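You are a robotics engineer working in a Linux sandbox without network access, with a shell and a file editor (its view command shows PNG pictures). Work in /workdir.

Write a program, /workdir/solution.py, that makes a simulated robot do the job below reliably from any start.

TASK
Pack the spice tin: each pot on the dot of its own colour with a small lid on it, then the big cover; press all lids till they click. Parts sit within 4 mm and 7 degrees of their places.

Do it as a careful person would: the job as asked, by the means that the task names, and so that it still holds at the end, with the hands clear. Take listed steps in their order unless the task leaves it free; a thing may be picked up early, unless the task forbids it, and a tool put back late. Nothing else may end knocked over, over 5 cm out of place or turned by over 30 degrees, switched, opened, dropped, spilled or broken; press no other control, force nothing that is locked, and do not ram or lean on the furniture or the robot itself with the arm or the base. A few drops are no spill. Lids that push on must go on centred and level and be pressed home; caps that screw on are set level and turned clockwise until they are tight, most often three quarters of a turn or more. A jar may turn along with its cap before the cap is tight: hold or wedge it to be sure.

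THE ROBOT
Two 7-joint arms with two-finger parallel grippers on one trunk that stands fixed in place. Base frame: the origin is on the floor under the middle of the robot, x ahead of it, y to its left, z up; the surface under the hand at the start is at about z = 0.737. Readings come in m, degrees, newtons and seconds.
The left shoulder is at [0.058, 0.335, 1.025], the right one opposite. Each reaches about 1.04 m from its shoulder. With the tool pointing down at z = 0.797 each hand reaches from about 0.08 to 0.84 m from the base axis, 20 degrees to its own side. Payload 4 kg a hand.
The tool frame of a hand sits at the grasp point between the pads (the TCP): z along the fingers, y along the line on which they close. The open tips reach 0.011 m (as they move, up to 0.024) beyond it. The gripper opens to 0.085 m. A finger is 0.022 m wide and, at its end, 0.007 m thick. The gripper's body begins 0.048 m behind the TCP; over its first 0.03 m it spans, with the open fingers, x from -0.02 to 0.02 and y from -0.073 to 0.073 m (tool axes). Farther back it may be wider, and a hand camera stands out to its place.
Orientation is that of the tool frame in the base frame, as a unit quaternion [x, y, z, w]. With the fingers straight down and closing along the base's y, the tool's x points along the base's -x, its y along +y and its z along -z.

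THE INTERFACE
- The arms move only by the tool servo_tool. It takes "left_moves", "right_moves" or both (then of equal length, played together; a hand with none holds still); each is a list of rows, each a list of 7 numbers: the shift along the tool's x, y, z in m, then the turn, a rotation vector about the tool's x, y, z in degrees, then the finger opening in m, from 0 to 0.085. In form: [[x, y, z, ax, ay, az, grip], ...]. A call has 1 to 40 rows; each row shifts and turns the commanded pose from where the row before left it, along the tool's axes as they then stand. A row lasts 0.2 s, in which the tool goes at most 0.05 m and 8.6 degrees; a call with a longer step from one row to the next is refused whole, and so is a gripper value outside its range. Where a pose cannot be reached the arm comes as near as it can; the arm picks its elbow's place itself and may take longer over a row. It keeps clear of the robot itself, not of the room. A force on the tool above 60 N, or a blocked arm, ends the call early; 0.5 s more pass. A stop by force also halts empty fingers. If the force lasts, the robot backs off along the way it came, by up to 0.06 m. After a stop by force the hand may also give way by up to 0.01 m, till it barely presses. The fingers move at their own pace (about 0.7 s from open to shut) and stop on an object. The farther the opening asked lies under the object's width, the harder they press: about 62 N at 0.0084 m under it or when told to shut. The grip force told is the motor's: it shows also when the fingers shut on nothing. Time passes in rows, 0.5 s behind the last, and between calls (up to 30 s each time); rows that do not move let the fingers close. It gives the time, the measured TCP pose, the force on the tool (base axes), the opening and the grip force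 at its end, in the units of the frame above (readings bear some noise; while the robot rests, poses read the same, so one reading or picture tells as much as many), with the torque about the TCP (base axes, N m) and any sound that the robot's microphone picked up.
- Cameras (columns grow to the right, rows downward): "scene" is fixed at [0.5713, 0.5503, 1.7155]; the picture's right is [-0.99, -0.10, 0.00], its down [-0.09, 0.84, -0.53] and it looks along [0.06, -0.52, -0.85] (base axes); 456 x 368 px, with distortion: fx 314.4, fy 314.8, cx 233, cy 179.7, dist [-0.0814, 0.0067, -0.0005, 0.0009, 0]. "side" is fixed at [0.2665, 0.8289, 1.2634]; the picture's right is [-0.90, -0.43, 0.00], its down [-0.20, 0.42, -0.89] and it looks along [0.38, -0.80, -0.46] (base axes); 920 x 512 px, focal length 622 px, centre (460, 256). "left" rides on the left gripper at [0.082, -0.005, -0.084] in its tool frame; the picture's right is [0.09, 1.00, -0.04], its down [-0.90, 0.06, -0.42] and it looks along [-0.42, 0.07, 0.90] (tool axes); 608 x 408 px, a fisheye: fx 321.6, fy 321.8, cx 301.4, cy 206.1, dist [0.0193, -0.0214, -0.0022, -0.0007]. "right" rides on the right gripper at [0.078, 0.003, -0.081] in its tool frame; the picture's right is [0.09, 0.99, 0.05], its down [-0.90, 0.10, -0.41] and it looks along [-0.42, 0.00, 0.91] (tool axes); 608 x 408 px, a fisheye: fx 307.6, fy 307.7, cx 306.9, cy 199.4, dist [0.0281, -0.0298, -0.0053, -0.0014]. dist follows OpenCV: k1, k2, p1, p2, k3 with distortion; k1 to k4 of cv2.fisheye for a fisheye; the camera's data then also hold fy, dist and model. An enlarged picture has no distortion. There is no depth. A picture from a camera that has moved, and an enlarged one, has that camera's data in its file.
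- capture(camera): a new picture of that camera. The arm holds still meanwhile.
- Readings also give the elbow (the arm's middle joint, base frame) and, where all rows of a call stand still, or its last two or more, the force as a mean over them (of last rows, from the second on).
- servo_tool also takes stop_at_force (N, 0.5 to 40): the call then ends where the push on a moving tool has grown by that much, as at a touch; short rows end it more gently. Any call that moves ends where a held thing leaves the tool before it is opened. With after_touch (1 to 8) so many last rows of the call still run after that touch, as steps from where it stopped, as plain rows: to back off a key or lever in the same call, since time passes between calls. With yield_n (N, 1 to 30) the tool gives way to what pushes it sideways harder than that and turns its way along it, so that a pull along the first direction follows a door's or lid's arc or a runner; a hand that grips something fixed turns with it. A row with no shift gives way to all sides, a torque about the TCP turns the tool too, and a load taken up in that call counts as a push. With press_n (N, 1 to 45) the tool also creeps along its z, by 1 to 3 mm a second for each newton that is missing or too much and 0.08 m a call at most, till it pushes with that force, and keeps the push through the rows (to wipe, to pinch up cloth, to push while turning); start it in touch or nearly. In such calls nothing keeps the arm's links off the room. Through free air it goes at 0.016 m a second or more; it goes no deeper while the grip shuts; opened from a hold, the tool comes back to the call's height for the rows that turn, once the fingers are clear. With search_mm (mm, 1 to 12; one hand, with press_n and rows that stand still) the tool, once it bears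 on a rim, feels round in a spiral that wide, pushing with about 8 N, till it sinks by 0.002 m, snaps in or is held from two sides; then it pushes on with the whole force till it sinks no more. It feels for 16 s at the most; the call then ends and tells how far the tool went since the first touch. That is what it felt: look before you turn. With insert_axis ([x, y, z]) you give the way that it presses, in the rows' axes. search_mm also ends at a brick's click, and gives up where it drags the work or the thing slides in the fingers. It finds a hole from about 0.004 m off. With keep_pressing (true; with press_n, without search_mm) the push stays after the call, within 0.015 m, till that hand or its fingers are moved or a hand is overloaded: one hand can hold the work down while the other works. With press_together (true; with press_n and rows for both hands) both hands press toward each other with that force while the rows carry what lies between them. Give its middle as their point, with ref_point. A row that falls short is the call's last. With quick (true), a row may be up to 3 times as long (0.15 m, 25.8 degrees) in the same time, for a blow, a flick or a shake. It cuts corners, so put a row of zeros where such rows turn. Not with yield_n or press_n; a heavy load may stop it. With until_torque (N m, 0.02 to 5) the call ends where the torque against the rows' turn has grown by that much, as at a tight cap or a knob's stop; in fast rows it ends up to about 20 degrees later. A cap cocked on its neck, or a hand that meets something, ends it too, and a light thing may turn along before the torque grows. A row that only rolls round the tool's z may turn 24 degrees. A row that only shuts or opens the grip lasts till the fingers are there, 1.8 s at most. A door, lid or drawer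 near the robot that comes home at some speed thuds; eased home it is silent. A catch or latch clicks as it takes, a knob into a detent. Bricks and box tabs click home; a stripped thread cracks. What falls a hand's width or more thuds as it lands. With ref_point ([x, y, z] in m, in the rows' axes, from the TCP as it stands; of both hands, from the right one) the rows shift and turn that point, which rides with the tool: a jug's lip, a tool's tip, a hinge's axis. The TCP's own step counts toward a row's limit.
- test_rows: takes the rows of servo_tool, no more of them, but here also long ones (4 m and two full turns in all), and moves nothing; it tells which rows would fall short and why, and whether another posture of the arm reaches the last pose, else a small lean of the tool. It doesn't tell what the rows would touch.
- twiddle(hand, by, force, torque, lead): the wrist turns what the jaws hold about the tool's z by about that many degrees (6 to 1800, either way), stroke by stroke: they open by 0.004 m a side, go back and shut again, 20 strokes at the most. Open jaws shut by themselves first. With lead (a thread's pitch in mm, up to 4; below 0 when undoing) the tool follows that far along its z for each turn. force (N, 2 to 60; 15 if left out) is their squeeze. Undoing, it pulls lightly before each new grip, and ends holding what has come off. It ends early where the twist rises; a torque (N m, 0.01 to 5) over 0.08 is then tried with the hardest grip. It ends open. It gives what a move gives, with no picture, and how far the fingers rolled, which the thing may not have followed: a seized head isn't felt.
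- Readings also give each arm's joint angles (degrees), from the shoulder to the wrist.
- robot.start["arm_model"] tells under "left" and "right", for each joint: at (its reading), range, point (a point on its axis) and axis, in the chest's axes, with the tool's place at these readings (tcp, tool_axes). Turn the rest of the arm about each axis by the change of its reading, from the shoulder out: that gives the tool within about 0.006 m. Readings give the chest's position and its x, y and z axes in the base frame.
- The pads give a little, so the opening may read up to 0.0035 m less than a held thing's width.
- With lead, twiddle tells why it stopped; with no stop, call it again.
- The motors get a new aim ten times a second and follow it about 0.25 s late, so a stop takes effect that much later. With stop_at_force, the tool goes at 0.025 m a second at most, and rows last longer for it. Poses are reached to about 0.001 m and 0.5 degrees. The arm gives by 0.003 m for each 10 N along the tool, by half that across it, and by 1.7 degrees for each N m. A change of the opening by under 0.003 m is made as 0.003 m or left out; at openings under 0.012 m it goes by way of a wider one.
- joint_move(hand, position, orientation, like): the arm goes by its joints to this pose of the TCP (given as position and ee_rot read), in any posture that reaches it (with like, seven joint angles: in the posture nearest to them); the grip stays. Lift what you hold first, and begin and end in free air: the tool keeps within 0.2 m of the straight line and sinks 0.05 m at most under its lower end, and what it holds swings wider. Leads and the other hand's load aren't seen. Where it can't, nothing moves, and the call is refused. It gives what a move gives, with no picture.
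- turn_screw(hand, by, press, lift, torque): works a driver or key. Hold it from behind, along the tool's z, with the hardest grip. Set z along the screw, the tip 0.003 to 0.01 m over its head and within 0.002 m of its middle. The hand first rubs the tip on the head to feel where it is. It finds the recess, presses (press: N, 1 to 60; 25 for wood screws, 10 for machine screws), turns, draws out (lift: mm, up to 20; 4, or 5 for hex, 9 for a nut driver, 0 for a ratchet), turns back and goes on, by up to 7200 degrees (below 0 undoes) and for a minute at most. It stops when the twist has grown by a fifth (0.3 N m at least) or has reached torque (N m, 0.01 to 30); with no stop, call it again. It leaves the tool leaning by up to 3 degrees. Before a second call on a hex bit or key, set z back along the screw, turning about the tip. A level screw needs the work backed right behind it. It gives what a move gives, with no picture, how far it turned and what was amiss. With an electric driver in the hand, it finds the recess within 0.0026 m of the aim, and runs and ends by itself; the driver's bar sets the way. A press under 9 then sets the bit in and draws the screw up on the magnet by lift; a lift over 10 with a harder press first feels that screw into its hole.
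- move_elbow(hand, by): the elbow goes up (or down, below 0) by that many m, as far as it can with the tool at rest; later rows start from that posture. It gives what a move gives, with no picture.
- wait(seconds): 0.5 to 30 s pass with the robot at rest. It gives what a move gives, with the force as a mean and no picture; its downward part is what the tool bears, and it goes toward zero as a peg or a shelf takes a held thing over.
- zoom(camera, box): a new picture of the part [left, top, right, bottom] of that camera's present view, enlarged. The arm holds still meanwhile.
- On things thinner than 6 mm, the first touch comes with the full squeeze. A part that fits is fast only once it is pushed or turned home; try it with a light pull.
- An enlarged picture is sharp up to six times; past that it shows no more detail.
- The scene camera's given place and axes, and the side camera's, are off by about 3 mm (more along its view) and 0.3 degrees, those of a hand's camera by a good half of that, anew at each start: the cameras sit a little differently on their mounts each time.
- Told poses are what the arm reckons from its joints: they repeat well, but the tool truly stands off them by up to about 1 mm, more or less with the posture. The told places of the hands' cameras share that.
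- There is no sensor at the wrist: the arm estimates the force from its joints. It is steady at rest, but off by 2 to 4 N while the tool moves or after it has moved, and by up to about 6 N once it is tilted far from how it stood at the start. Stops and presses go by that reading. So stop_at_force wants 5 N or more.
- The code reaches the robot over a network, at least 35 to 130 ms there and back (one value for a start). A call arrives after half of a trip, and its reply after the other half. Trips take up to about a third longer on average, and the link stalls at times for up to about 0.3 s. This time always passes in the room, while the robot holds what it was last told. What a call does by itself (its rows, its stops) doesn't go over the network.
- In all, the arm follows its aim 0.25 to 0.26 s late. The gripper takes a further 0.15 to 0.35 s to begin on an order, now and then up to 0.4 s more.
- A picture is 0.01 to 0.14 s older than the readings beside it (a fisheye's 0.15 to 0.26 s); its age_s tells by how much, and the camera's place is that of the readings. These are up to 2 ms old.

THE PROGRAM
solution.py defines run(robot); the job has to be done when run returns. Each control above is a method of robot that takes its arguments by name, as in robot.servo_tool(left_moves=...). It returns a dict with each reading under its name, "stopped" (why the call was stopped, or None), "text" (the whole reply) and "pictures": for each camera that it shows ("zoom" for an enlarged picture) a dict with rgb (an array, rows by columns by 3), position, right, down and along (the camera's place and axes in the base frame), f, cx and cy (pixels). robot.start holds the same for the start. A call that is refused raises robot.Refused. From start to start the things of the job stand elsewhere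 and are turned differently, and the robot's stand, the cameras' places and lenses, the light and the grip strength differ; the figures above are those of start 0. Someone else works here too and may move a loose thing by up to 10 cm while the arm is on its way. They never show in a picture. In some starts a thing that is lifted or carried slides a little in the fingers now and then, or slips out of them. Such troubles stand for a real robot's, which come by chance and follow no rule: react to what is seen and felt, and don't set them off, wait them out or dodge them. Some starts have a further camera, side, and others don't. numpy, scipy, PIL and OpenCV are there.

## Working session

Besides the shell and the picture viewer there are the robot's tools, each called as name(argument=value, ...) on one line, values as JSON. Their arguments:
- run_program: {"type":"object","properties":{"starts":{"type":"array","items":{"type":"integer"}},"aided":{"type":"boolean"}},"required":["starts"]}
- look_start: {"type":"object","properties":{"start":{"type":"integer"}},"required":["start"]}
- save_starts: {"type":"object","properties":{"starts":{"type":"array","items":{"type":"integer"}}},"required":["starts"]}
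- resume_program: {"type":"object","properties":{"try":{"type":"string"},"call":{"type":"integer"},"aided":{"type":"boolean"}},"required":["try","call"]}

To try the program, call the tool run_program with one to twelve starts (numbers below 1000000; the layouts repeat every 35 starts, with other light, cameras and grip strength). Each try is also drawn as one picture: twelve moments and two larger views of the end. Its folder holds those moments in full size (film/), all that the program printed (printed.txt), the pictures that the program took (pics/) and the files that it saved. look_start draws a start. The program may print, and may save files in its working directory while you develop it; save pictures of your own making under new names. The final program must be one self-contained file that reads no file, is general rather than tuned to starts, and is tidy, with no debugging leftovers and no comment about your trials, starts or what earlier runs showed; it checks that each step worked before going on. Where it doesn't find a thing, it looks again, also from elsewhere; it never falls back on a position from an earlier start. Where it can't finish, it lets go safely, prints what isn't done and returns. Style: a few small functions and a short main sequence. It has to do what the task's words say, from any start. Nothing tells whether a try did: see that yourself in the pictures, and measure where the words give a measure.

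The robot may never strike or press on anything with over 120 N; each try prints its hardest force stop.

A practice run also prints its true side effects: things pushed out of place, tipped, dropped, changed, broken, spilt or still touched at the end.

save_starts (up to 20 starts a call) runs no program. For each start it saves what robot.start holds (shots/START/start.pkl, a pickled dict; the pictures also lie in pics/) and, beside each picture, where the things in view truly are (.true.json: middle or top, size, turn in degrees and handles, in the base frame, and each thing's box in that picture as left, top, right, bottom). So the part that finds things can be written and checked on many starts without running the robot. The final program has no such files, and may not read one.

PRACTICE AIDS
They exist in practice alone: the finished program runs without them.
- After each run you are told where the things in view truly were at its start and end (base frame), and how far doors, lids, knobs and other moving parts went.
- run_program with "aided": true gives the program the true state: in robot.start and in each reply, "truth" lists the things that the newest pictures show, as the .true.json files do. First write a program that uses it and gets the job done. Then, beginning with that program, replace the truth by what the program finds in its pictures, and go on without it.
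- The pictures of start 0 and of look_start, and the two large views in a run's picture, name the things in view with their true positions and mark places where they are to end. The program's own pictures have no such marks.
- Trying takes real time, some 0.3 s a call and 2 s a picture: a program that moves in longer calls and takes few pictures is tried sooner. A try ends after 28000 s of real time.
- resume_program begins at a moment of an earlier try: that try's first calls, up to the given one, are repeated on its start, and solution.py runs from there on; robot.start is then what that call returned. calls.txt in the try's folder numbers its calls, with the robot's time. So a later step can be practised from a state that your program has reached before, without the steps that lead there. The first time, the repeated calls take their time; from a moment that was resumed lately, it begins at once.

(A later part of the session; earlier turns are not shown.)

run_program(starts=[61,38,20,72,79,91], aided=true)

```text
start 61: the program ran to its end; ended at 237 s after 169 calls; force stops 0; side effects: none; picture: runs/010_start61/film.png
truly, at the start (base frame, m): spice tin middle [0.682, -0.12, 0.764], turned -89.0 degrees; turmeric pot middle [0.664, 0.205, 0.755], turned 30.0 degrees; chilli pot middle [0.592, 0.2, 0.755], turned -136.0 degrees; coriander pot middle [0.546, 0.136, 0.755], turned 44.0 degrees; mustard pot middle [0.728, 0.27, 0.755], turned 131.0 degrees; salt pot middle [0.649, 0.115, 0.755], turned -104.0 degrees; cumin pot middle [0.747, 0.07, 0.755], turned -110.0 degrees; lentil pot middle [0.767, 0.179, 0.755], turned 127.0 degrees; pot lid middle [0.487, 0.206, 0.743], turned -56.0 degrees; pot lid middle [0.803, 0.264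, 0.747], turned -117.0 degrees; pot lid middle [0.569, -0.277, 0.747], turned -2.0 degrees; pot lid middle [0.573, -0.396, 0.747], turned 127.0 degrees; pot lid middle [0.385, -0.402, 0.743], turned 95.0 degrees; pot lid middle [0.649, -0.307, 0.747], turned -25.0 degrees; pot lid middle [0.775, -0.292, 0.747], turned -143.0 degrees; tin cover middle [0.705, -0.442, 0.754], turned -66.0 degrees
truly, at the end (base frame, m): spice tin middle [0.682, -0.12, 0.764], turned -89.0 degrees; turmeric pot middle [0.664, 0.205, 0.755], turned 30.0 degrees; chilli pot middle [0.596, 0.198, 0.755], turned -136.0 degrees; coriander pot middle [0.547, 0.136, 0.755], turned 43.0 degrees; mustard pot middle [0.728, 0.27, 0.755], turned 131.0 degrees; salt pot middle [0.649, 0.115, 0.755], turned -104.0 degrees; cumin pot middle [0.748, 0.069, 0.755], turned -109.0 degrees; lentil pot middle [0.767, 0.179, 0.755], turned 127.0 degrees; pot lid middle [0.748, 0.069, 0.78], turned -59.0 degrees; pot lid middle [0.803, 0.264, 0.747], turned -117.0 degrees; pot lid middle [0.596, 0.198, 0.779], turned 36.0 degrees; pot lid middle [0.574, -0.396, 0.747], turned 127.0 degrees; pot lid middle [0.547, 0.136, 0.779], turned 150.0 degrees; pot lid middle [0.65, -0.307, 0.747], turned -25.0 degrees; pot lid middle [0.776, -0.292, 0.747], turned -143.0 degrees; tin cover middle [0.705, -0.442, 0.754], turned -66.0 degrees
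 -0.1] w=0.0853 J=[ 28  27 -12  83   6  65  -4] ['stops so far: 1']
                                                                                                                                                                                                                                                                                                                                                                                                                                                                                                                                                                                                                                                                                                                                                                                                                                                                                                                                                                                                                                                                                                                                                                                                                                                                                                                                                                                                                                                                                                                                                                                                                                                                                                                                                                                                                                                                                                                                                                                                                                                                                                                                                                                                                                                                                                                                                                                            TROUBLES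 ['d=0.73 depth=0.040 stopped in row 1 (left hand): the arm was blocked; the commanded pose is now the measured one False']

start 38: the program ran to its end; ended at 243 s after 175 calls; force stops 0; side effects: none; picture: runs/010_start38/film.png
truly, at the start (base frame, m): spice tin middle [0.678, 0.0, 0.768], turned -78.0 degrees; turmeric pot middle [0.729, 0.372, 0.76], turned -1.0 degrees; chilli pot middle [0.719, 0.297, 0.76], turned 67.0 degrees; coriander pot middle [0.568, 0.216, 0.76], turned -105.0 degrees; mustard pot middle [0.833, 0.236, 0.76], turned -141.0 degrees; salt pot middle [0.685, 0.186, 0.76], turned 30.0 degrees; cumin pot middle [0.622, 0.33, 0.76], turned 104.0 degrees; lentil pot middle [0.783, 0.163, 0.76], turned 162.0 degrees; pot lid middle [0.517, 0.316, 0.747], turned 53.0 degrees; pot lid middle [0.866, 0.319, 0.751], turned -126.0 degrees; pot lid middle [0.576, -0.184, 0.751], turned -33.0 degrees; pot lid middle [0.589, -0.284, 0.751], turned -42.0 degrees; pot lid middle [0.423, -0.314, 0.747], turned -157.0 degrees; pot lid middle [0.646, -0.164, 0.751], turned 144.0 degrees; pot lid middle [0.76, -0.154, 0.751], turned -124.0 degrees; tin cover middle [0.737, -0.305, 0.759], turned 127.0 degrees
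truly, at the end (base frame, m): spice tin middle [0.678, 0.0, 0.768], turned -78.0 degrees; turmeric pot middle [0.729, 0.372, 0.76], turned -1.0 degrees; chilli pot middle [0.719, 0.297, 0.76], turned 67.0 degrees; coriander pot middle [0.567, 0.215, 0.76], turned -105.0 degrees; mustard pot middle [0.833, 0.242, 0.76], turned -141.0 degrees; salt pot middle [0.685, 0.186, 0.76], turned 30.0 degrees; cumin pot middle [0.622, 0.331, 0.76], turned 104.0 degrees; lentil pot middle [0.783, 0.163, 0.76], turned 162.0 degrees; pot lid middle [0.833, 0.242, 0.784], turned 49.0 degrees; pot lid middle [0.866, 0.319, 0.751], turned -126.0 degrees; pot lid middle [0.567, 0.215, 0.784], turned -1.0 degrees; pot lid middle [0.589, -0.284, 0.751], turned -42.0 degrees; pot lid middle [0.622, 0.331, 0.784], turned -71.0 degrees; pot lid middle [0.646, -0.164, 0.751], turned 144.0 degrees; pot lid middle [0.76, -0.154, 0.751], turned -124.0 degrees; tin cover middle [0.737, -0.305, 0.759], turned 127.0 degrees
1, 2.1] w=0.0848 J=[ 29  27 -11  84   6  65  -4] ['stops so far: 1']
                                                                                                                                                                                                                                                                                                                                                                                                                                                                                                                                                                                                                                                                                                                                                                                                                                                                                                                                                                                                                                                                                                                                                                                                                                                                                                                                                                    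                                                                                                                                                                                                                                                                                                                                                                                                                                                                                                                                                                                                                                                                                                                                                                                                                                                                                                                                                                                                                        TROUBLES ['d=0.78 depth=0.040 stopped in row 1 (left hand): the arm was blocked; the commanded pose is now the measured one True']

start 20: the program ran to its end; ended at 275 s after 197 calls; force stops 0; side effects: none; picture: runs/010_start20/film.png
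truly, at the start (base frame, m): spice tin middle [0.709, -0.025, 0.77], turned -19.0 degrees; turmeric pot middle [0.66, 0.175, 0.76], turned -111.0 degrees; chilli pot middle [0.858, 0.278, 0.76], turned -89.0 degrees; coriander pot middle [0.655, 0.296, 0.76], turned -92.0 degrees; mustard pot middle [0.851, 0.129, 0.76], turned -53.0 degrees; salt pot middle [0.77, 0.371, 0.76], turned 172.0 degrees; cumin pot middle [0.777, 0.281, 0.76], turned 135.0 degrees; lentil pot middle [0.765, 0.191, 0.76], turned 167.0 degrees; pot lid middle [0.689, 0.371, 0.75], turned -11.0 degrees; pot lid middle [0.863, 0.36, 0.75], turned -17.0 degrees; pot lid middle [0.588, -0.247, 0.75], turned -179.0 degrees; pot lid middle [0.605, -0.336, 0.75], turned 157.0 degrees; pot lid middle [0.434, -0.367, 0.746], turned -115.0 degrees; pot lid middle [0.655, -0.212, 0.75], turned -146.0 degrees; pot lid middle [0.764, -0.194, 0.75], turned 38.0 degrees; tin cover middle [0.767, -0.361, 0.759], turned -153.0 degrees
truly, at the end (base frame, m): spice tin middle [0.709, -0.025, 0.77], turned -19.0 degrees; turmeric pot middle [0.659, 0.174, 0.76], turned -111.0 degrees; chilli pot middle [0.858, 0.278, 0.76], turned -89.0 degrees; coriander pot middle [0.655, 0.295, 0.76], turned -92.0 degrees; mustard pot middle [0.851, 0.129, 0.76], turned -54.0 degrees; salt pot middle [0.77, 0.371, 0.76], turned 172.0 degrees; cumin pot middle [0.777, 0.281, 0.76], turned 135.0 degrees; lentil pot middle [0.765, 0.191, 0.76], turned 167.0 degrees; pot lid middle [0.851, 0.129, 0.787], turned -28.0 degrees; pot lid middle [0.863, 0.36, 0.75], turned -17.0 degrees; pot lid middle [0.655, 0.295, 0.787], turned -103.0 degrees; pot lid middle [0.605, -0.336, 0.75], turned 157.0 degrees; pot lid middle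 [0.659, 0.174, 0.787], turned -32.0 degrees; pot lid middle [0.655, -0.212, 0.75], turned -146.0 degrees; pot lid middle [0.764, -0.194, 0.75], turned 38.0 degrees; tin cover middle [0.767, -0.361, 0.759], turned -153.0 degrees
.3, 3.7, -0.2] w=0.0853 J=[35 27 -3 84  2 64 -1] ['stops so far: 1']
                                                                                                                                                                                                                                                                                                                                                                                                                                                                                                                                                                                                                                                                                                                                                                                                                                                                                                                                                                                                                                                                                                                                                                                                                                                                                                                                                                                                                                                                                                                                                                                                                                                                                                                                                                                                                                                                                                                                                                                                                                                                                                                                                                                      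                                                                                                                                                                                                      TROUBLES ['d=0.81 depth=0.036 stopped in row 1 (left hand): the arm was blocked; the commanded pose is now the measured one True']

start 72: the program ran to its end; ended at 240 s after 170 calls; force stops 0; side effects: none; picture: runs/010_start72/film.png
truly, at the start (base frame, m): spice tin middle [0.713, -0.027, 0.78], turned -100.0 degrees; turmeric pot middle [0.673, 0.168, 0.771], turned -83.0 degrees; chilli pot middle [0.741, 0.312, 0.771], turned 149.0 degrees; coriander pot middle [0.542, 0.284, 0.771], turned 36.0 degrees; mustard pot middle [0.595, 0.137, 0.771], turned -1.0 degrees; salt pot middle [0.765, 0.207, 0.771], turned -162.0 degrees; cumin pot middle [0.652, 0.276, 0.771], turned 106.0 degrees; lentil pot middle [0.621, 0.374, 0.771], turned -80.0 degrees; pot lid middle [0.462, 0.185, 0.758], turned -148.0 degrees; pot lid middle [0.713, 0.383, 0.762], turned 153.0 degrees; pot lid middle [0.626, -0.21, 0.762], turned -30.0 degrees; pot lid middle [0.643, -0.296, 0.762], turned -122.0 degrees; pot lid middle [0.633, -0.416, 0.762], turned -49.0 degrees; pot lid middle [0.698, -0.21, 0.762], turned -19.0 degrees; pot lid middle [0.805, -0.175, 0.762], turned 171.0 degrees; tin cover middle [0.79, -0.345, 0.77], turned 162.0 degrees
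truly, at the end (base frame, m): spice tin middle [0.622, -0.039, 0.78], turned -100.0 degrees; turmeric pot middle [0.673, 0.168, 0.771], turned -83.0 degrees; chilli pot middle [0.741, 0.312, 0.771], turned 149.0 degrees; coriander pot middle [0.541, 0.285, 0.771], turned 36.0 degrees; mustard pot middle [0.595, 0.137, 0.771], turned -1.0 degrees; salt pot middle [0.765, 0.208, 0.771], turned -161.0 degrees; cumin pot middle [0.652, 0.276, 0.771], turned 106.0 degrees; lentil pot middle [0.62, 0.375, 0.771], turned -80.0 degrees; pot lid middle [0.765, 0.208, 0.797], turned -137.0 degrees; pot lid middle [0.541, 0.285, 0.797], turned 142.0 degrees; pot lid middle [0.62, 0.375, 0.797], turned 50.0 degrees; pot lid middle [0.643, -0.296, 0.762], turned -122.0 degrees; pot lid middle [0.633, -0.416, 0.762], turned -49.0 degrees; pot lid middle [0.698, -0.21, 0.762], turned -19.0 degrees; pot lid middle [0.805, -0.175, 0.762], turned 171.0 degrees; tin cover middle [0.79, -0.345, 0.77], turned 162.0 degrees
6, 1.8] w=0.0853 J=[ 29  27 -11  84   6  64  -4] ['stops so far: 1']
                                                                                                                                                                                                                                                                                                                                                                                                                                                                                                                                                                                                                                                                                                                                                                                                                                                                                                                                                                                                                                                                                                                                                                                                                                                                                                                                                            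                                                                                                                                                                                                                                                                                                                                                                                                                                                                                                                                                                                                                                                                                                                                                                                                                                                                                                                                                                                                                                TROUBLES ['d=0.72 depth=0.040 stopped in row 1 (left hand): the arm was blocked; the commanded pose is now the measured one True']

start 79: the program ran to its end; ended at 258 s after 182 calls; force stops 0; side effects: none; picture: runs/010_start79/film.png
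truly, at the start (base frame, m): spice tin middle [0.7, 0.043, 0.782], turned -177.0 degrees; turmeric pot middle [0.656, -0.246, 0.773], turned -34.0 degrees; chilli pot middle [0.578, -0.345, 0.773], turned 21.0 degrees; coriander pot middle [0.583, -0.226, 0.773], turned 137.0 degrees; mustard pot middle [0.752, -0.223, 0.773], turned 42.0 degrees; salt pot middle [0.657, -0.131, 0.773], turned -78.0 degrees; cumin pot middle [0.744, -0.323, 0.773], turned 97.0 degrees; lentil pot middle [0.659, -0.335, 0.773], turned -34.0 degrees; pot lid middle [0.417, 0.271, 0.76], turned 133.0 degrees; pot lid middle [0.735, -0.148, 0.765], turned -34.0 degrees; pot lid middle [0.583, 0.443, 0.765], turned -105.0 degrees; pot lid middle [0.573, 0.351, 0.765], turned -172.0 degrees; pot lid middle [0.44, -0.243, 0.76], turned 146.0 degrees; pot lid middle [0.671, 0.426, 0.765], turned 111.0 degrees; pot lid middle [0.763, 0.413, 0.765], turned -128.0 degrees; tin cover middle [0.707, 0.281, 0.772], turned -77.0 degrees
truly, at the end (base frame, m): spice tin middle [0.7, 0.043, 0.782], turned -177.0 degrees; turmeric pot middle [0.656, -0.246, 0.773], turned -34.0 degrees; chilli pot middle [0.576, -0.345, 0.773], turned 21.0 degrees; coriander pot middle [0.582, -0.226, 0.773], turned 138.0 degrees; mustard pot middle [0.752, -0.223, 0.773], turned 42.0 degrees; salt pot middle [0.657, -0.131, 0.773], turned -78.0 degrees; cumin pot middle [0.744, -0.323, 0.773], turned 97.0 degrees; lentil pot middle [0.659, -0.335, 0.773], turned -34.0 degrees; pot lid middle [0.582, -0.226, 0.798], turned 64.0 degrees; pot lid middle [0.576, -0.345, 0.798], turned -51.0 degrees; pot lid middle [0.583, 0.443, 0.765], turned -105.0 degrees; pot lid middle [0.573, 0.351, 0.765], turned -172.0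 degrees; pot lid middle [0.752, -0.223, 0.798], turned 142.0 degrees; pot lid middle [0.671, 0.426, 0.765], turned 111.0 degrees; pot lid middle [0.763, 0.413, 0.765], turned -128.0 degrees; tin cover middle [0.707, 0.281, 0.772], turned -77.0 degrees
 -1.8] w=0.0852 J=[ 23  28 -20  83  10  65  -8] ['stops so far: 1']
                                                                                                                                                                                                                                                                                                                                                                                                                                                                                                                                                                                                                                                                                                                                                                                                                                                                                                                                                                                                                                                                                                                                                                                                                                                                                                                                                                                                                                                                                                                                                                                                                                                                                                                                                                                                                                                                                                                                                                                                                                                                                                                                                               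                                                                                                                                                                                                                             TROUBLES ['d=0.70 depth=0.040 stopped in row 1 (right hand): the arm was blocked; the commanded pose is now the measured one True']

start 91: the program ran to its end; ended at 247 s after 181 calls; force stops 0; side effects: none; picture: runs/010_start91/film.png
truly, at the start (base frame, m): spice tin middle [0.676, -0.033, 0.781], turned -99.0 degrees; turmeric pot middle [0.791, 0.144, 0.772], turned 37.0 degrees; chilli pot middle [0.605, 0.245, 0.772], turned 22.0 degrees; coriander pot middle [0.759, 0.237, 0.772], turned 35.0 degrees; mustard pot middle [0.693, 0.267, 0.772], turned -110.0 degrees; salt pot middle [0.597, 0.143, 0.772], turned 74.0 degrees; cumin pot middle [0.687, 0.142, 0.772], turned -61.0 degrees; lentil pot middle [0.701, 0.342, 0.772], turned -73.0 degrees; pot lid middle [0.575, 0.344, 0.762], turned -61.0 degrees; pot lid middle [0.798, 0.33, 0.762], turned -37.0 degrees; pot lid middle [0.518, -0.242, 0.762], turned -45.0 degrees; pot lid middle [0.515, -0.316, 0.762], turned 13.0 degrees; pot lid middle [0.403, -0.334, 0.758], turned -17.0 degrees; pot lid middle [0.62, -0.221, 0.762], turned -107.0 degrees; pot lid middle [0.708, -0.194, 0.762], turned -46.0 degrees; tin cover middle [0.665, -0.376, 0.77], turned 86.0 degrees
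truly, at the end (base frame, m): spice tin middle [0.676, -0.033, 0.781], turned -99.0 degrees; turmeric pot middle [0.79, 0.145, 0.772], turned 37.0 degrees; chilli pot middle [0.605, 0.243, 0.772], turned 22.0 degrees; coriander pot middle [0.759, 0.237, 0.772], turned 35.0 degrees; mustard pot middle [0.693, 0.267, 0.772], turned -110.0 degrees; salt pot middle [0.596, 0.144, 0.772], turned 75.0 degrees; cumin pot middle [0.687, 0.142, 0.772], turned -61.0 degrees; lentil pot middle [0.701, 0.342, 0.772], turned -73.0 degrees; pot lid middle [0.79, 0.145, 0.798], turned -76.0 degrees; pot lid middle [0.596, 0.144, 0.798], turned -57.0 degrees; pot lid middle [0.605, 0.243, 0.798], turned 25.0 degrees; pot lid middle [0.515, -0.316, 0.762], turned 13.0 degrees; pot lid middle [0.403, -0.334, 0.758], turned -17.0 degrees; pot lid middle [0.62, -0.221, 0.762], turned -107.0 degrees; pot lid middle [0.708, -0.194, 0.762], turned -46.0 degrees; tin cover middle [0.665, -0.376, 0.77], turned 86.0 degrees
, -0.9] w=0.0851 J=[ 29  27 -11  83   6  65  -4] ['stops so far: 1']
                                                                                                                                                                                                                                                                                                                                                                                                                                                                                                                                                                                                                                                                                                                                                                                                                                                                                                                                                                                                                                                                                                                                                                                                                                                                                                                                                                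                                                                                                                                                                                                                                                                                                                                                                                                                                                                                                                                                                                                                                                                                                                                                                                                                                                                                                                                                                                                                            TROUBLES ['d=0.76 depth=0.040 stopped in row 1 (left hand): the arm was blocked; the commanded pose is now the measured one True']
```

```bash
cd /workdir && cat main.py
```

```text
"""Packs the spice tin.

Each pot gets a small lid, which is pressed till it clicks, and is then carried by the lid's
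knob to the dot of its colour. The cover goes on last. All parts are round, so they are found
by matching circles to the edges in the pictures of the hand cameras. A held part and its goal
are measured in one picture, so that the error of the camera's mounting cancels.
"""
import re
from collections import namedtuple
from contextlib import suppress

import cv2
import numpy as np
from scipy.optimize import linear_sum_assignment
from scipy.spatial.transform import Rotation

UP = np.array([0.0, 0.0, 1.0])
NOMINAL_TABLE = 0.74                      # where the search for the table's height begins
CLEARANCE = 0.088                         # over the table; higher than anything that stands on it
FINGERTIP = np.array([-0.003, 0, 0.024])  # in the tool frame
HAND_LENGTH = 0.333                       # from the wrist to the fingertips
WRIST_NEAR, WRIST_FAR = 0.29, 0.70        # the wrist's level range from the shoulder
SURVEY = [(0.45, 0.36, 5), (0.68, 0.38, 25), (0.68, 0.12, 25), (0.45, 0.12, 5)]  # x, |y|, lean
SURVEY_SHIFTS = [(0, 0), (-0.08, 0.07), (0.02, -0.09)]
ATTEMPTS = 5


class Mishap(Exception):
    """A step did not work out."""


def at_height(point, z):
    return np.array([point[0], point[1], z])


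def apart(a, b):
    return np.hypot(a[0] - b[0], a[1] - b[1])


def toward(degrees):
    return np.array([np.cos(np.radians(degrees)), np.sin(np.radians(degrees)), 0.0])


# ---------------------------------------------------------------- the parts, in mm at scale 1

def arc(radius, height, span=360, facing=0):
    """Points of a level arc, as rows of x, y, z and the direction of its normal."""
    angle = np.radians(facing + span * (np.arange(40) - 19.5) / 40)
    return np.c_[radius * np.cos(angle), radius * np.sin(angle), np.full(40, height), angle]


# arcs: its edges; held: those that show beside the fingers; knob: the height of the knob's foot
Kind = namedtuple("Kind", "name arcs held knob opening", defaults=[None] * 3)
Thing = namedtuple("Thing", "kind place score colour")

LID = Kind("small lid", [arc(29.1, 8), arc(7, 10), arc(7, 22.2)],
           [arc(28.9, 8, 200), arc(24.6, 5.5, 200), arc(7, 10.5, 110), arc(7, 22.2, 110, 180)],
           10, 0.030)
CLOSED_POT = Kind("closed pot", [arc(28.7, 40), arc(26.4, 40), arc(7, 44.3), arc(7, 56.5)],
                  [arc(28.7, 40, 200), arc(26.5, 40, 200), arc(7, 44.3, 110), arc(7, 56.5, 110, 180)],
                  44.3, 0.028)
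OPEN_POT = Kind("open pot", [arc(28.8, 40.3), arc(26.4, 40.3)])
COVER = Kind("cover", [arc(79.3, 14), arc(103.4, 11)], [arc(79.6, 14, 260), arc(103.8, 11, 260)], 16, 0.046)
TIN_RIM = [arc(96.7, 66.5, 120, facing) for facing in (0, 120, 240)]
EMPTY_SEAT = [arc(16.9, 0), arc(26.4, 0)]
SEATS = [3.5 * UP] + [3.5 * UP + 64 * toward(angle) for angle in range(0, 360, 60)]


# ---------------------------------------------------------------- seeing

class View:
    """A hand camera's picture, redrawn as if looking straight down: level circles stay round."""
    FOCAL, HALF = 320, 450

    def __init__(self, picture):
        self.eye = np.array(picture["position"])
        y, x = np.mgrid[-self.HALF:self.HALF, -self.HALF:self.HALF]
        rays = np.float32(np.dstack([x, y, np.full_like(x, -self.FOCAL)]))
        right, down, along = (rays @ np.float32(picture[axis]) for axis in ("right", "down", "along"))
        aside = np.hypot(right, down) + 1e-6
        angle = np.minimum(np.arctan2(aside, along), 1.3)
        gain = angle * np.polyval([*picture["dist"][::-1], 1], angle ** 2) / aside
        source = np.dstack([picture["cx"] + picture["f"] * gain * right, picture["cy"] + picture["fy"] * gain * down])
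        self.rgb = cv2.remap(np.float32(picture["rgb"]), np.float32(source - 0.5), None, cv2.INTER_CUBIC)
        self.edges = self.edge_field(self.rgb)

    @staticmethod
    def edge_field(rgb):
        """Cosine and sine of twice each edge's direction, weighted by how much it stands out."""
        smooth = cv2.GaussianBlur(rgb, None, 0.8)
        gx, gy = cv2.Scharr(smooth, -1, 1, 0) / 32, cv2.Scharr(smooth, -1, 0, 1) / 32
        strength = np.sqrt((gx * gx + gy * gy).sum(2))
        norm = (strength + 0.1) * (cv2.GaussianBlur(strength, None, 3) + 1)
        field = np.dstack([(gx * gx - gy * gy).sum(2) / norm, (2 * gx * gy).sum(2) / norm])
        return cv2.GaussianBlur(field, None, 0.7)

    def sample(self, image, points):
        ray = np.float32(points - self.eye)
        return cv2.remap(image, self.HALF - self.FOCAL * ray[..., :2] / ray[..., 2:], None, cv2.INTER_LINEAR)

    def scores(self, shape, places):
        """How well the shape fits at each place: about 1 or more where it is, near 0 elsewhere."""
        normals = np.c_[np.cos(2 * shape[:, 3]), np.sin(2 * shape[:, 3])] / len(shape)
        batches = np.array_split(np.reshape(places, (-1, 1, 3)), len(places) // 1000 + 1)
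        return np.concatenate([np.tensordot(self.sample(self.edges, batch + shape[:, :3]), normals)
                               for batch in batches])

    def fit(self, shape, place, reach=0.003, rise=0.006):
        """The score and the place of the best fit near a place; its size tells its height."""
        for step in (0.001, 0.0004, 0.00015):
            across = np.arange(-reach, reach + step / 2, step)
            offsets = np.stack(np.meshgrid(across, across, np.arange(-rise, rise + step, 3 * step)), -1)
            sight = (self.eye - place) / (self.eye - place)[2]
            places = place + offsets.reshape(-1, 3) @ np.array([[1, 0, 0], [0, 1, 0], sight])
            scores = self.scores(shape, places)
            place, reach, rise = places[scores.argmax()], 0.8 * step, 2.4 * step
        return scores.max(), place

    def guesses(self, shape, z, count):
        """The places at height z where the first circle of the shape fits best."""
        per_metre = self.FOCAL / (self.eye[2] - z - shape[0, 2])
        radius = np.hypot(*shape[0, :2]) * per_metre
        y, x = np.mgrid[-int(radius) - 3:int(radius) + 4, -int(radius) - 3:int(radius) + 4]
        ring = np.exp(2j * np.arctan2(y, x) - (np.hypot(x, y) - radius) ** 2 / 2)
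        match = cv2.filter2D(self.edges[..., 0], -1, ring.real) + cv2.filter2D(self.edges[..., 1], -1, ring.imag)
        y, x = np.nonzero(match == cv2.dilate(match, np.ones((21, 21))))
        best = np.argsort(-match[y, x])[:count]
        return [at_height(self.eye[:2] + (pixel - self.HALF) / per_metre, z) for pixel in np.c_[x, y][best]]

    def patch(self, middle, radius):
        disc = np.vstack([arc(r, 0) for r in np.linspace(0.2, 1, 8) * radius])[:, :3]
        return self.sample(self.rgb, (middle + disc)[None])[0]

    def colour(self, middle):
        """Redness, yellowness and, with little weight since shadows change it, brightness."""
        red, green, blue = np.median(self.patch(middle, 0.012), 0).clip(0) + 10
        most = max(red, green, blue)
        return np.array([(red - green) / most, (green - blue) / most, 0.13 * np.log(most)])


class Kit:
    """What is known of the tin and the loose parts."""

    def __init__(self):
        self.scale, self.yaw = 1.0, 0.0
        self.tin = np.array([0.6, 0, NOMINAL_TABLE])     # the middle of its foot
        self.colours = []   # of the dots, seat by seat
        self.filled = []    # seats
        self.things = []

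    def shape(self, arcs, yaw=0.0):
        rows = np.vstack(arcs)
        points = Rotation.from_euler("z", yaw, degrees=True).apply(rows[:, :3]) * self.scale / 1000
        return np.c_[points, rows[:, 3] + np.radians(yaw)]

    def tin_shape(self, yaw):
        return self.shape(TIN_RIM + [edge + [*middle, 0] for seat, middle in enumerate(SEATS)
                                     for edge in (CLOSED_POT.arcs if seat in self.filled else EMPTY_SEAT)], yaw)

    def seat(self, seat):
        return self.tin + self.shape([[*SEATS[seat], 0]], self.yaw)[0, :3]

    def knob(self, kind):
        return UP * kind.knob * self.scale / 1000

    def find_tin(self, view, least, rise=0.004):
        """Looks for the tin all over a view, and notes its place and turn if it scores enough."""
        rim = self.shape(TIN_RIM)
        places = [view.fit(rim, guess)[1] for z in self.tin[2] + np.arange(-rise, rise + 0.001, 0.004)
                  for guess in view.guesses(rim, z, 2)]
        places.append(view.fit(self.tin_shape(self.yaw), self.tin, 0.008)[1])
        yaws = self.yaw + np.arange(-30, 30)
        scores = np.array([view.scores(self.tin_shape(yaw), places) for yaw in yaws])
        turn, spot = np.unravel_index(scores.argmax(), scores.shape)
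        score, place, yaw = max(((*view.fit(self.tin_shape(yaw), places[spot]), yaw)
                                 for yaw in yaws[turn] + np.arange(-1, 1.1, 0.5)), key=lambda fit: fit[0])
        if score > least:
            self.tin, self.yaw = place, yaw
        return score

    def find(self, view, kind):
        """All parts of a kind of which a view shows every edge."""
        shape, found = self.shape(kind.arcs), []
        for guess in view.guesses(shape, self.tin[2] + 0.003, 30):
            score, place = view.fit(shape, guess)
            if min(view.scores(self.shape([edge]), place)[0] for edge in kind.arcs) > 0.68:
                found.append(Thing(kind, place, score, view.colour(place + 0.03 * UP)))
        return found

    def take_stock(self, views):
        """Lists the loose parts in the views, each once, and no more of them than are left."""
        left = len(SEATS) - len(self.filled)
        taken = [self.seat(seat) for seat in self.filled]
        self.things = []
        for kind, most in ((COVER, 1), (CLOSED_POT, 1), (LID, left), (OPEN_POT, left)):
            for thing in sorted((thing for view in views for thing in self.find(view, kind)), key=lambda t: -t.score):
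                seat_ring = kind is OPEN_POT and apart(thing.place, self.tin) < 0.11
                if not seat_ring and len(self.loose(kind)) < most and all(apart(thing.place, p) > 0.03 for p in taken):
                    self.things.append(thing)
                    taken.append(thing.place)

    def loose(self, kind):
        return [thing for thing in self.things if thing.kind is kind]

    def missing(self):
        left = len(SEATS) - len(self.filled) - len(self.loose(CLOSED_POT))
        return [kind.name for kind, count in ((COVER, 1), (LID, left), (OPEN_POT, left)) if len(self.loose(kind)) < count]

    def pot_for(self, seat):
        """The open pot that falls to a seat when all are paired with the free dots by colour."""
        pots = self.loose(OPEN_POT)
        seats = [free for free in range(len(SEATS)) if free not in self.filled]
        if len(pots) < len(seats):
            raise Mishap("a pot is missing")
        misfit = [[np.sum((pot.colour - self.colours[free]) ** 2) for pot in pots] for free in seats]
        return pots[linear_sum_assignment(misfit)[1][seats.index(seat)]]


# ---------------------------------------------------------------- moving

class Arm:
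    """One arm. Its hand points down, leaning toward its heading, with the camera in front."""

    def __init__(self, robot, name, side):
        self.robot, self.name, self.side = robot, name, side
        self.shoulder = np.array([0.06, 0.335 * side, 0])
        self.rest = np.array([0.38, 0.40 * side, 0.97])
        self.heading, self.lean, self.opening = 0, 5, 0.085
        self.clicked = False
        self.taken_from = None
        self.reply = robot.joint_move(hand=name, position=list(self.rest), orientation=list(self.turn().as_quat()),
                                      like=[0, 30, 0, 80, 0, 60, 0])
        self.aim = self.pose()

    def turn(self):
        return Rotation.from_euler("ZYX", [self.heading, -self.lean, 180], degrees=True)

    def pose(self):
        return np.array(self.reply[self.name + "_position"]), Rotation.from_quat(self.reply[self.name + "_ee_rot"])

    def tip(self):
        position, turn = self.pose()
        return position + turn.apply(FINGERTIP)

    def holds(self):
        return self.opening == 0 and self.reply[self.name + "_grip_width"] > 0.009

    def bearing(self, place):
        return np.degrees(np.arctan2(place[1] - self.shoulder[1], place[0] - self.shoulder[0]))

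    def lean_for(self, *places):
        beyond = max(apart(place, self.shoulder) for place in places) - WRIST_FAR
        return np.degrees(np.arcsin(np.clip(beyond / HAND_LENGTH, 0.09, 0.6)))

    def face(self, place, obstacles=()):
        """Heads for a place, swung aside if the wrist or the fingers would be cramped there."""
        def cost(heading):
            wrist = apart(place - HAND_LENGTH * np.sin(np.radians(self.lean)) * toward(heading), self.shoulder)
            overlaps = [radius - apart(place + side * toward(heading + 90), middle)
                        for middle, radius in obstacles for side in (-0.05, 0.05)]
            return max(0, WRIST_NEAR - wrist, wrist - WRIST_FAR - 0.01, *overlaps)

        self.heading = min(self.bearing(place) + self.side * np.array(sorted(range(-90, 91, 10), key=abs)), key=cost)

    def rows_to(self, tip):
        start, start_turn = self.aim
        self.aim = end, end_turn = tip - self.turn().apply(FINGERTIP), self.turn()
        twist = (start_turn.inv() * end_turn).as_rotvec(degrees=True)
        count = int(max(np.linalg.norm(end - start) / 0.04, np.linalg.norm(twist) / 8)) + 1
        turns = [start_turn * Rotation.from_rotvec(twist * row / count, degrees=True) for row in range(count)]
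        return [np.r_[turn.inv().apply(end - start), twist] / count for turn in turns]

    def send(self, rows, **options):
        """Plays rows of six numbers with the present opening; tells whether they were stopped."""
        options[self.name + "_moves"] = [[*map(float, row), self.opening] for row in rows]
        self.reply = self.robot.servo_tool(**options)
        self.clicked |= bool(re.search("heard:.*(snap|click)", self.reply["text"]))
        if self.reply["stopped"]:
            self.aim = self.pose()
        if self.opening == 0 and not self.holds():
            raise Mishap("the fingers are empty")
        return self.reply["stopped"]

    def move(self, tip):
        """Goes straight through free air, and lets the arm settle."""
        for _ in range(2):
            if self.send(self.rows_to(tip) + [np.zeros(6)] * 2):
                raise Mishap(self.reply["stopped"])
            if np.linalg.norm(self.tip() - tip) < 0.003:
                return
            self.aim = self.pose()

    def touch(self, tip, tolerance):
        """Goes down to a light touch, which has to come at the height of the given point."""
        self.send(self.rows_to(tip - (tolerance + 0.01) * UP), stop_at_force=6)
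        if abs(self.tip()[2] - tip[2]) > tolerance:
            raise Mishap("the touch came at the wrong height")

    def press(self):
        """Pushes down harder and harder till it clicks, then takes the load off."""
        start = self.tip()
        way = -UP - 0.3 * toward(self.bearing(start))  # a loaded arm gives outward; this cancels it
        for depth in np.arange(0.008, 0.06, 0.004):
            if self.clicked or self.send(self.rows_to(start + depth * way)) or self.reply[self.name + "_force"][2] > 50:
                break
        if not self.reply["stopped"]:
            self.send(self.rows_to(at_height(start, self.tip()[2])))
        if not self.clicked:
            raise Mishap("it did not click")

    def grip(self, opening):
        self.opening = opening
        self.send([np.zeros(6)])

    def rise(self, z):
        if self.tip()[2] < z - 0.005:
            self.move(at_height(self.tip(), z))

    def hover(self, place, z, back=0.0, obstacles=()):
        self.face(place, obstacles)
        self.move(at_height(place, z) - back * toward(self.heading))

    def park(self):
        if apart(self.tip(), self.rest) > 0.02:
            self.lean = 5
            self.hover(self.rest, self.rest[2])

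    def look(self):
        return View(self.robot.capture(camera=self.name)["pictures"][self.name])


# ---------------------------------------------------------------- the job

class Job:
    def __init__(self, robot):
        self.robot, self.kit = robot, Kit()
        self.arms = [Arm(robot, "left", 1), Arm(robot, "right", -1)]
        self.lid_clicked = False  # on the pot in work

    def use(self, arm):
        for other in self.arms:
            if other is not arm:
                other.park()
        return arm

    def arm_for(self, *places):
        return min(self.arms, key=lambda arm: max(apart(place, arm.shoulder) for place in places))

    def height(self, kind=LID):
        """Where the fingertips travel so that they and their load pass over everything."""
        return self.kit.tin[2] + CLEARANCE + self.kit.knob(kind)[2]

    def sweep(self, shift):
        views = []
        for arm in map(self.use, self.arms):
            arm.opening = 0.085
            for x, y, arm.lean in SURVEY:
                arm.hover([x + shift[0], (y + shift[1]) * arm.side, 0], NOMINAL_TABLE + 0.22)
                views.append(arm.look())
        return views

    def measure_tin(self):
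        """Looks at the empty tin from three places, for the kit's size and the dots' colours."""
        kit, arm = self.kit, self.use(self.arm_for(self.kit.tin))
        arm.lean, aside = 22, toward(arm.bearing(kit.tin) + 90)
        eyes, sights, colours = [], [], []
        for place in [kit.tin + shift * aside for shift in (-0.08, 0, 0.08)]:
            arm.hover(place, NOMINAL_TABLE + 0.15, 0.04)
            view = arm.look()
            if kit.find_tin(view, 0.8, 0.02) < 0.8:
                raise Mishap("the tin is not where it was")
            eyes.append(view.eye)
            sights.append(kit.tin - view.eye)
            colours.append([view.colour(kit.seat(seat)) for seat in range(len(SEATS))])
        kit.scale = np.linalg.norm(eyes[0] - eyes[-1]) / np.linalg.norm(sights[0] - sights[-1])
        kit.tin = np.mean(eyes, 0) + kit.scale * np.mean(sights, 0)
        kit.colours = list(np.mean(colours, 0))

    def survey(self):
        """Looks over the table, and again from other places while anything is missing."""
        kit, views, tin_seen = self.kit, [], False
        for shift in SURVEY_SHIFTS:
            fresh = sorted(self.sweep(shift), key=lambda view: apart(view.eye, kit.tin))
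            views += fresh
            tin_seen = tin_seen or any(kit.find_tin(view, 0.7, 0.008 if kit.colours else 0.04) > 0.7 for view in fresh)
            if tin_seen:
                if not kit.colours:
                    self.measure_tin()
                kit.take_stock(views)
                if not kit.missing():
                    break
        if not tin_seen:
            raise Mishap("the tin is not in sight")

    def nearest(self, things, place, within):
        things = [thing for thing in things if apart(thing.place, place) < within]
        if not things:
            raise Mishap("a part is not in sight")
        return min(things, key=lambda thing: apart(thing.place, place))

    def grasp(self, arm, thing, *goals):
        """Takes a part by its knob, leaning the hand enough to reach the goals with it."""
        kit, kind, place = self.kit, thing.kind, thing.place
        obstacles = [(kit.tin, 0.11)] + [(pot.place, 0.025) for pot in kit.loose(OPEN_POT)]
        self.use(arm).opening = kind.opening
        for _ in range(ATTEMPTS):
            arm.lean = arm.lean_for(place, *goals)
            arm.hover(place, self.height(kind), 0.03, obstacles)
            place = self.nearest(kit.find(arm.look(), kind), place, 0.03 if kind is CLOSED_POT else 0.12).place
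            arm.lean = arm.lean_for(place, *goals)
            arm.hover(place, self.height(kind), 0, obstacles)
            arm.move(place + kit.knob(kind) + 0.032 * UP)
            score, place = arm.look().fit(kit.shape(kind.arcs), place, 0.004)
            if score > 0.7:
                break
            arm.rise(self.height(kind))
        else:
            raise Mishap(f"the {kind.name} does not stay in its place")
        arm.touch(place + kit.knob(kind), 0.008)
        arm.move(arm.tip() + 0.002 * UP)
        arm.grip(0)
        arm.taken_from, arm.clicked = arm.tip(), False
        kit.things = [other for other in kit.things if other is not thing]

    def put_down(self, arm, tip):
        arm.hover(tip, arm.tip()[2])
        arm.touch(tip, 0.1)
        self.let_go(arm)

    def let_go(self, arm):
        arm.grip(min(0.085, arm.reply[arm.name + "_grip_width"] + 0.015))
        arm.rise(self.height(CLOSED_POT))

    def lower(self, arm, kind, near, back, goal_in):
        """Carries the held part over and sets it on its goal, which goal_in finds in a view."""
        kit = self.kit
        arm.rise(self.height(kind))
        arm.hover(near, self.height(kind), back)
        view = arm.look()
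        score, held = view.fit(kit.shape(kind.held, arm.heading), arm.tip() - kit.knob(kind), 0.007, 0.009)
        if score < 0.7:
            raise Mishap(f"the {kind.name} sits askew in the fingers")
        tip = arm.tip() + goal_in(view) - held
        arm.move(at_height(tip, self.height(kind)))
        arm.touch(tip, 0.006)

    def seat_in(self, view, seat):
        if self.kit.find_tin(view, 0.42) < 0.42:
            raise Mishap("the tin is not where it was")
        return self.kit.seat(seat)

    def pass_across(self, lid):
        """Brings a lid to a bare spot between the arms."""
        arm, middle = self.arm_for(lid.place), at_height([0.42, 0], self.kit.tin[2])
        self.grasp(arm, lid)
        arm.rise(self.height())
        arm.hover(middle, self.height(), 0.08)
        view = arm.look()

        def clutter(spot):
            patch = view.patch(spot, 0.042).clip(1)
            return np.mean((patch.max(0) + 20) / patch.min(0))

        spot = min((middle + [x / 100, y / 100, 0] for x in range(-4, 7) for y in range(-10, 11)), key=clutter)
        self.put_down(arm, spot + self.kit.knob(LID))
        return lid._replace(place=spot)

    def put_lid_on(self, pot, seat):
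        """Sets the nearest small lid on a pot; gives the arm, which still holds it."""
        kit = self.kit
        arm = self.arm_for(pot.place, kit.seat(seat))
        lid = self.nearest(kit.loose(LID), arm.shoulder, 2)
        if (apart(lid.place, arm.shoulder) > 0.79 or lid.place[1] * arm.side < -0.2) and self.arm_for(lid.place) is not arm:
            lid = self.pass_across(lid)
        self.grasp(arm, lid, pot.place, kit.seat(seat))
        mouth = kit.knob(CLOSED_POT) - kit.knob(LID)
        self.lower(arm, LID, pot.place, 0.07,
                   lambda view: self.nearest(kit.find(view, OPEN_POT), pot.place, 0.025).place + mouth)
        return arm

    def pack(self, seat):
        """Closes the pot of a seat's colour and stands it there."""
        kit = self.kit
        if kit.loose(CLOSED_POT):
            pot = kit.loose(CLOSED_POT)[0]
            arm = self.arm_for(pot.place, kit.seat(seat))
            self.grasp(arm, pot, kit.seat(seat))
        else:
            pot, self.lid_clicked = kit.pot_for(seat), False
            arm = self.put_lid_on(pot, seat)
        if not self.lid_clicked:
            arm.press()
        self.lid_clicked, arm.taken_from = True, arm.tip()
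        kit.things = [other for other in kit.things if other is not pot]
        self.lower(arm, CLOSED_POT, kit.seat(seat), 0.07, lambda view: self.seat_in(view, seat))
        self.let_go(arm)
        view = arm.look()
        goal = self.seat_in(view, seat)
        score, place = view.fit(kit.shape(CLOSED_POT.arcs), goal, 0.008, 0)
        if score < 0.6 or apart(place, goal) > 0.003:
            raise Mishap("the pot is not in its seat")
        kit.filled.append(seat)

    def close(self):
        """Presses the cover on the tin, which shows through its glass."""
        kit = self.kit
        cover = self.nearest(kit.loose(COVER), kit.tin, 2)
        arm = self.arm_for(cover.place, kit.tin)
        self.grasp(arm, cover, kit.tin)
        self.lower(arm, COVER, kit.tin, 0, lambda view: self.seat_in(view, 0) + 0.056 * kit.scale * UP)
        arm.press()
        self.let_go(arm)

    def clear_hands(self):
        """Puts back whatever is held and lifts the hands clear."""
        for arm in self.arms:
            if not arm.holds():
                arm.opening = max(arm.opening, 0.02)
            arm.rise(self.height(CLOSED_POT))
            if arm.holds():
                self.put_down(arm, arm.taken_from)

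    def persist(self, step, *arguments):
        """Tries a step till it works, starting afresh from what is seen after each mishap."""
        for attempt in range(ATTEMPTS):
            try:
                if attempt:
                    self.clear_hands()
                if attempt or not self.kit.colours:
                    self.survey()
                step(*arguments)
                return True
            except (Mishap, self.robot.Refused) as mishap:
                print(f"Trouble: {mishap}.")
        return False

    def withdraw(self):
        for _ in range(ATTEMPTS):
            with suppress(Mishap, self.robot.Refused):
                self.clear_hands()
                self.use(None)
                return


def run(robot):
    job = Job(robot)
    done = all(job.persist(job.pack, seat) for seat in range(len(SEATS))) and job.persist(job.close)
    job.withdraw()
    if done:
        print("The tin is packed and all lids have clicked.")
    else:
        print(f"Not done: {len(SEATS) - len(job.kit.filled)} pots are not packed, and the cover is not on.")
```

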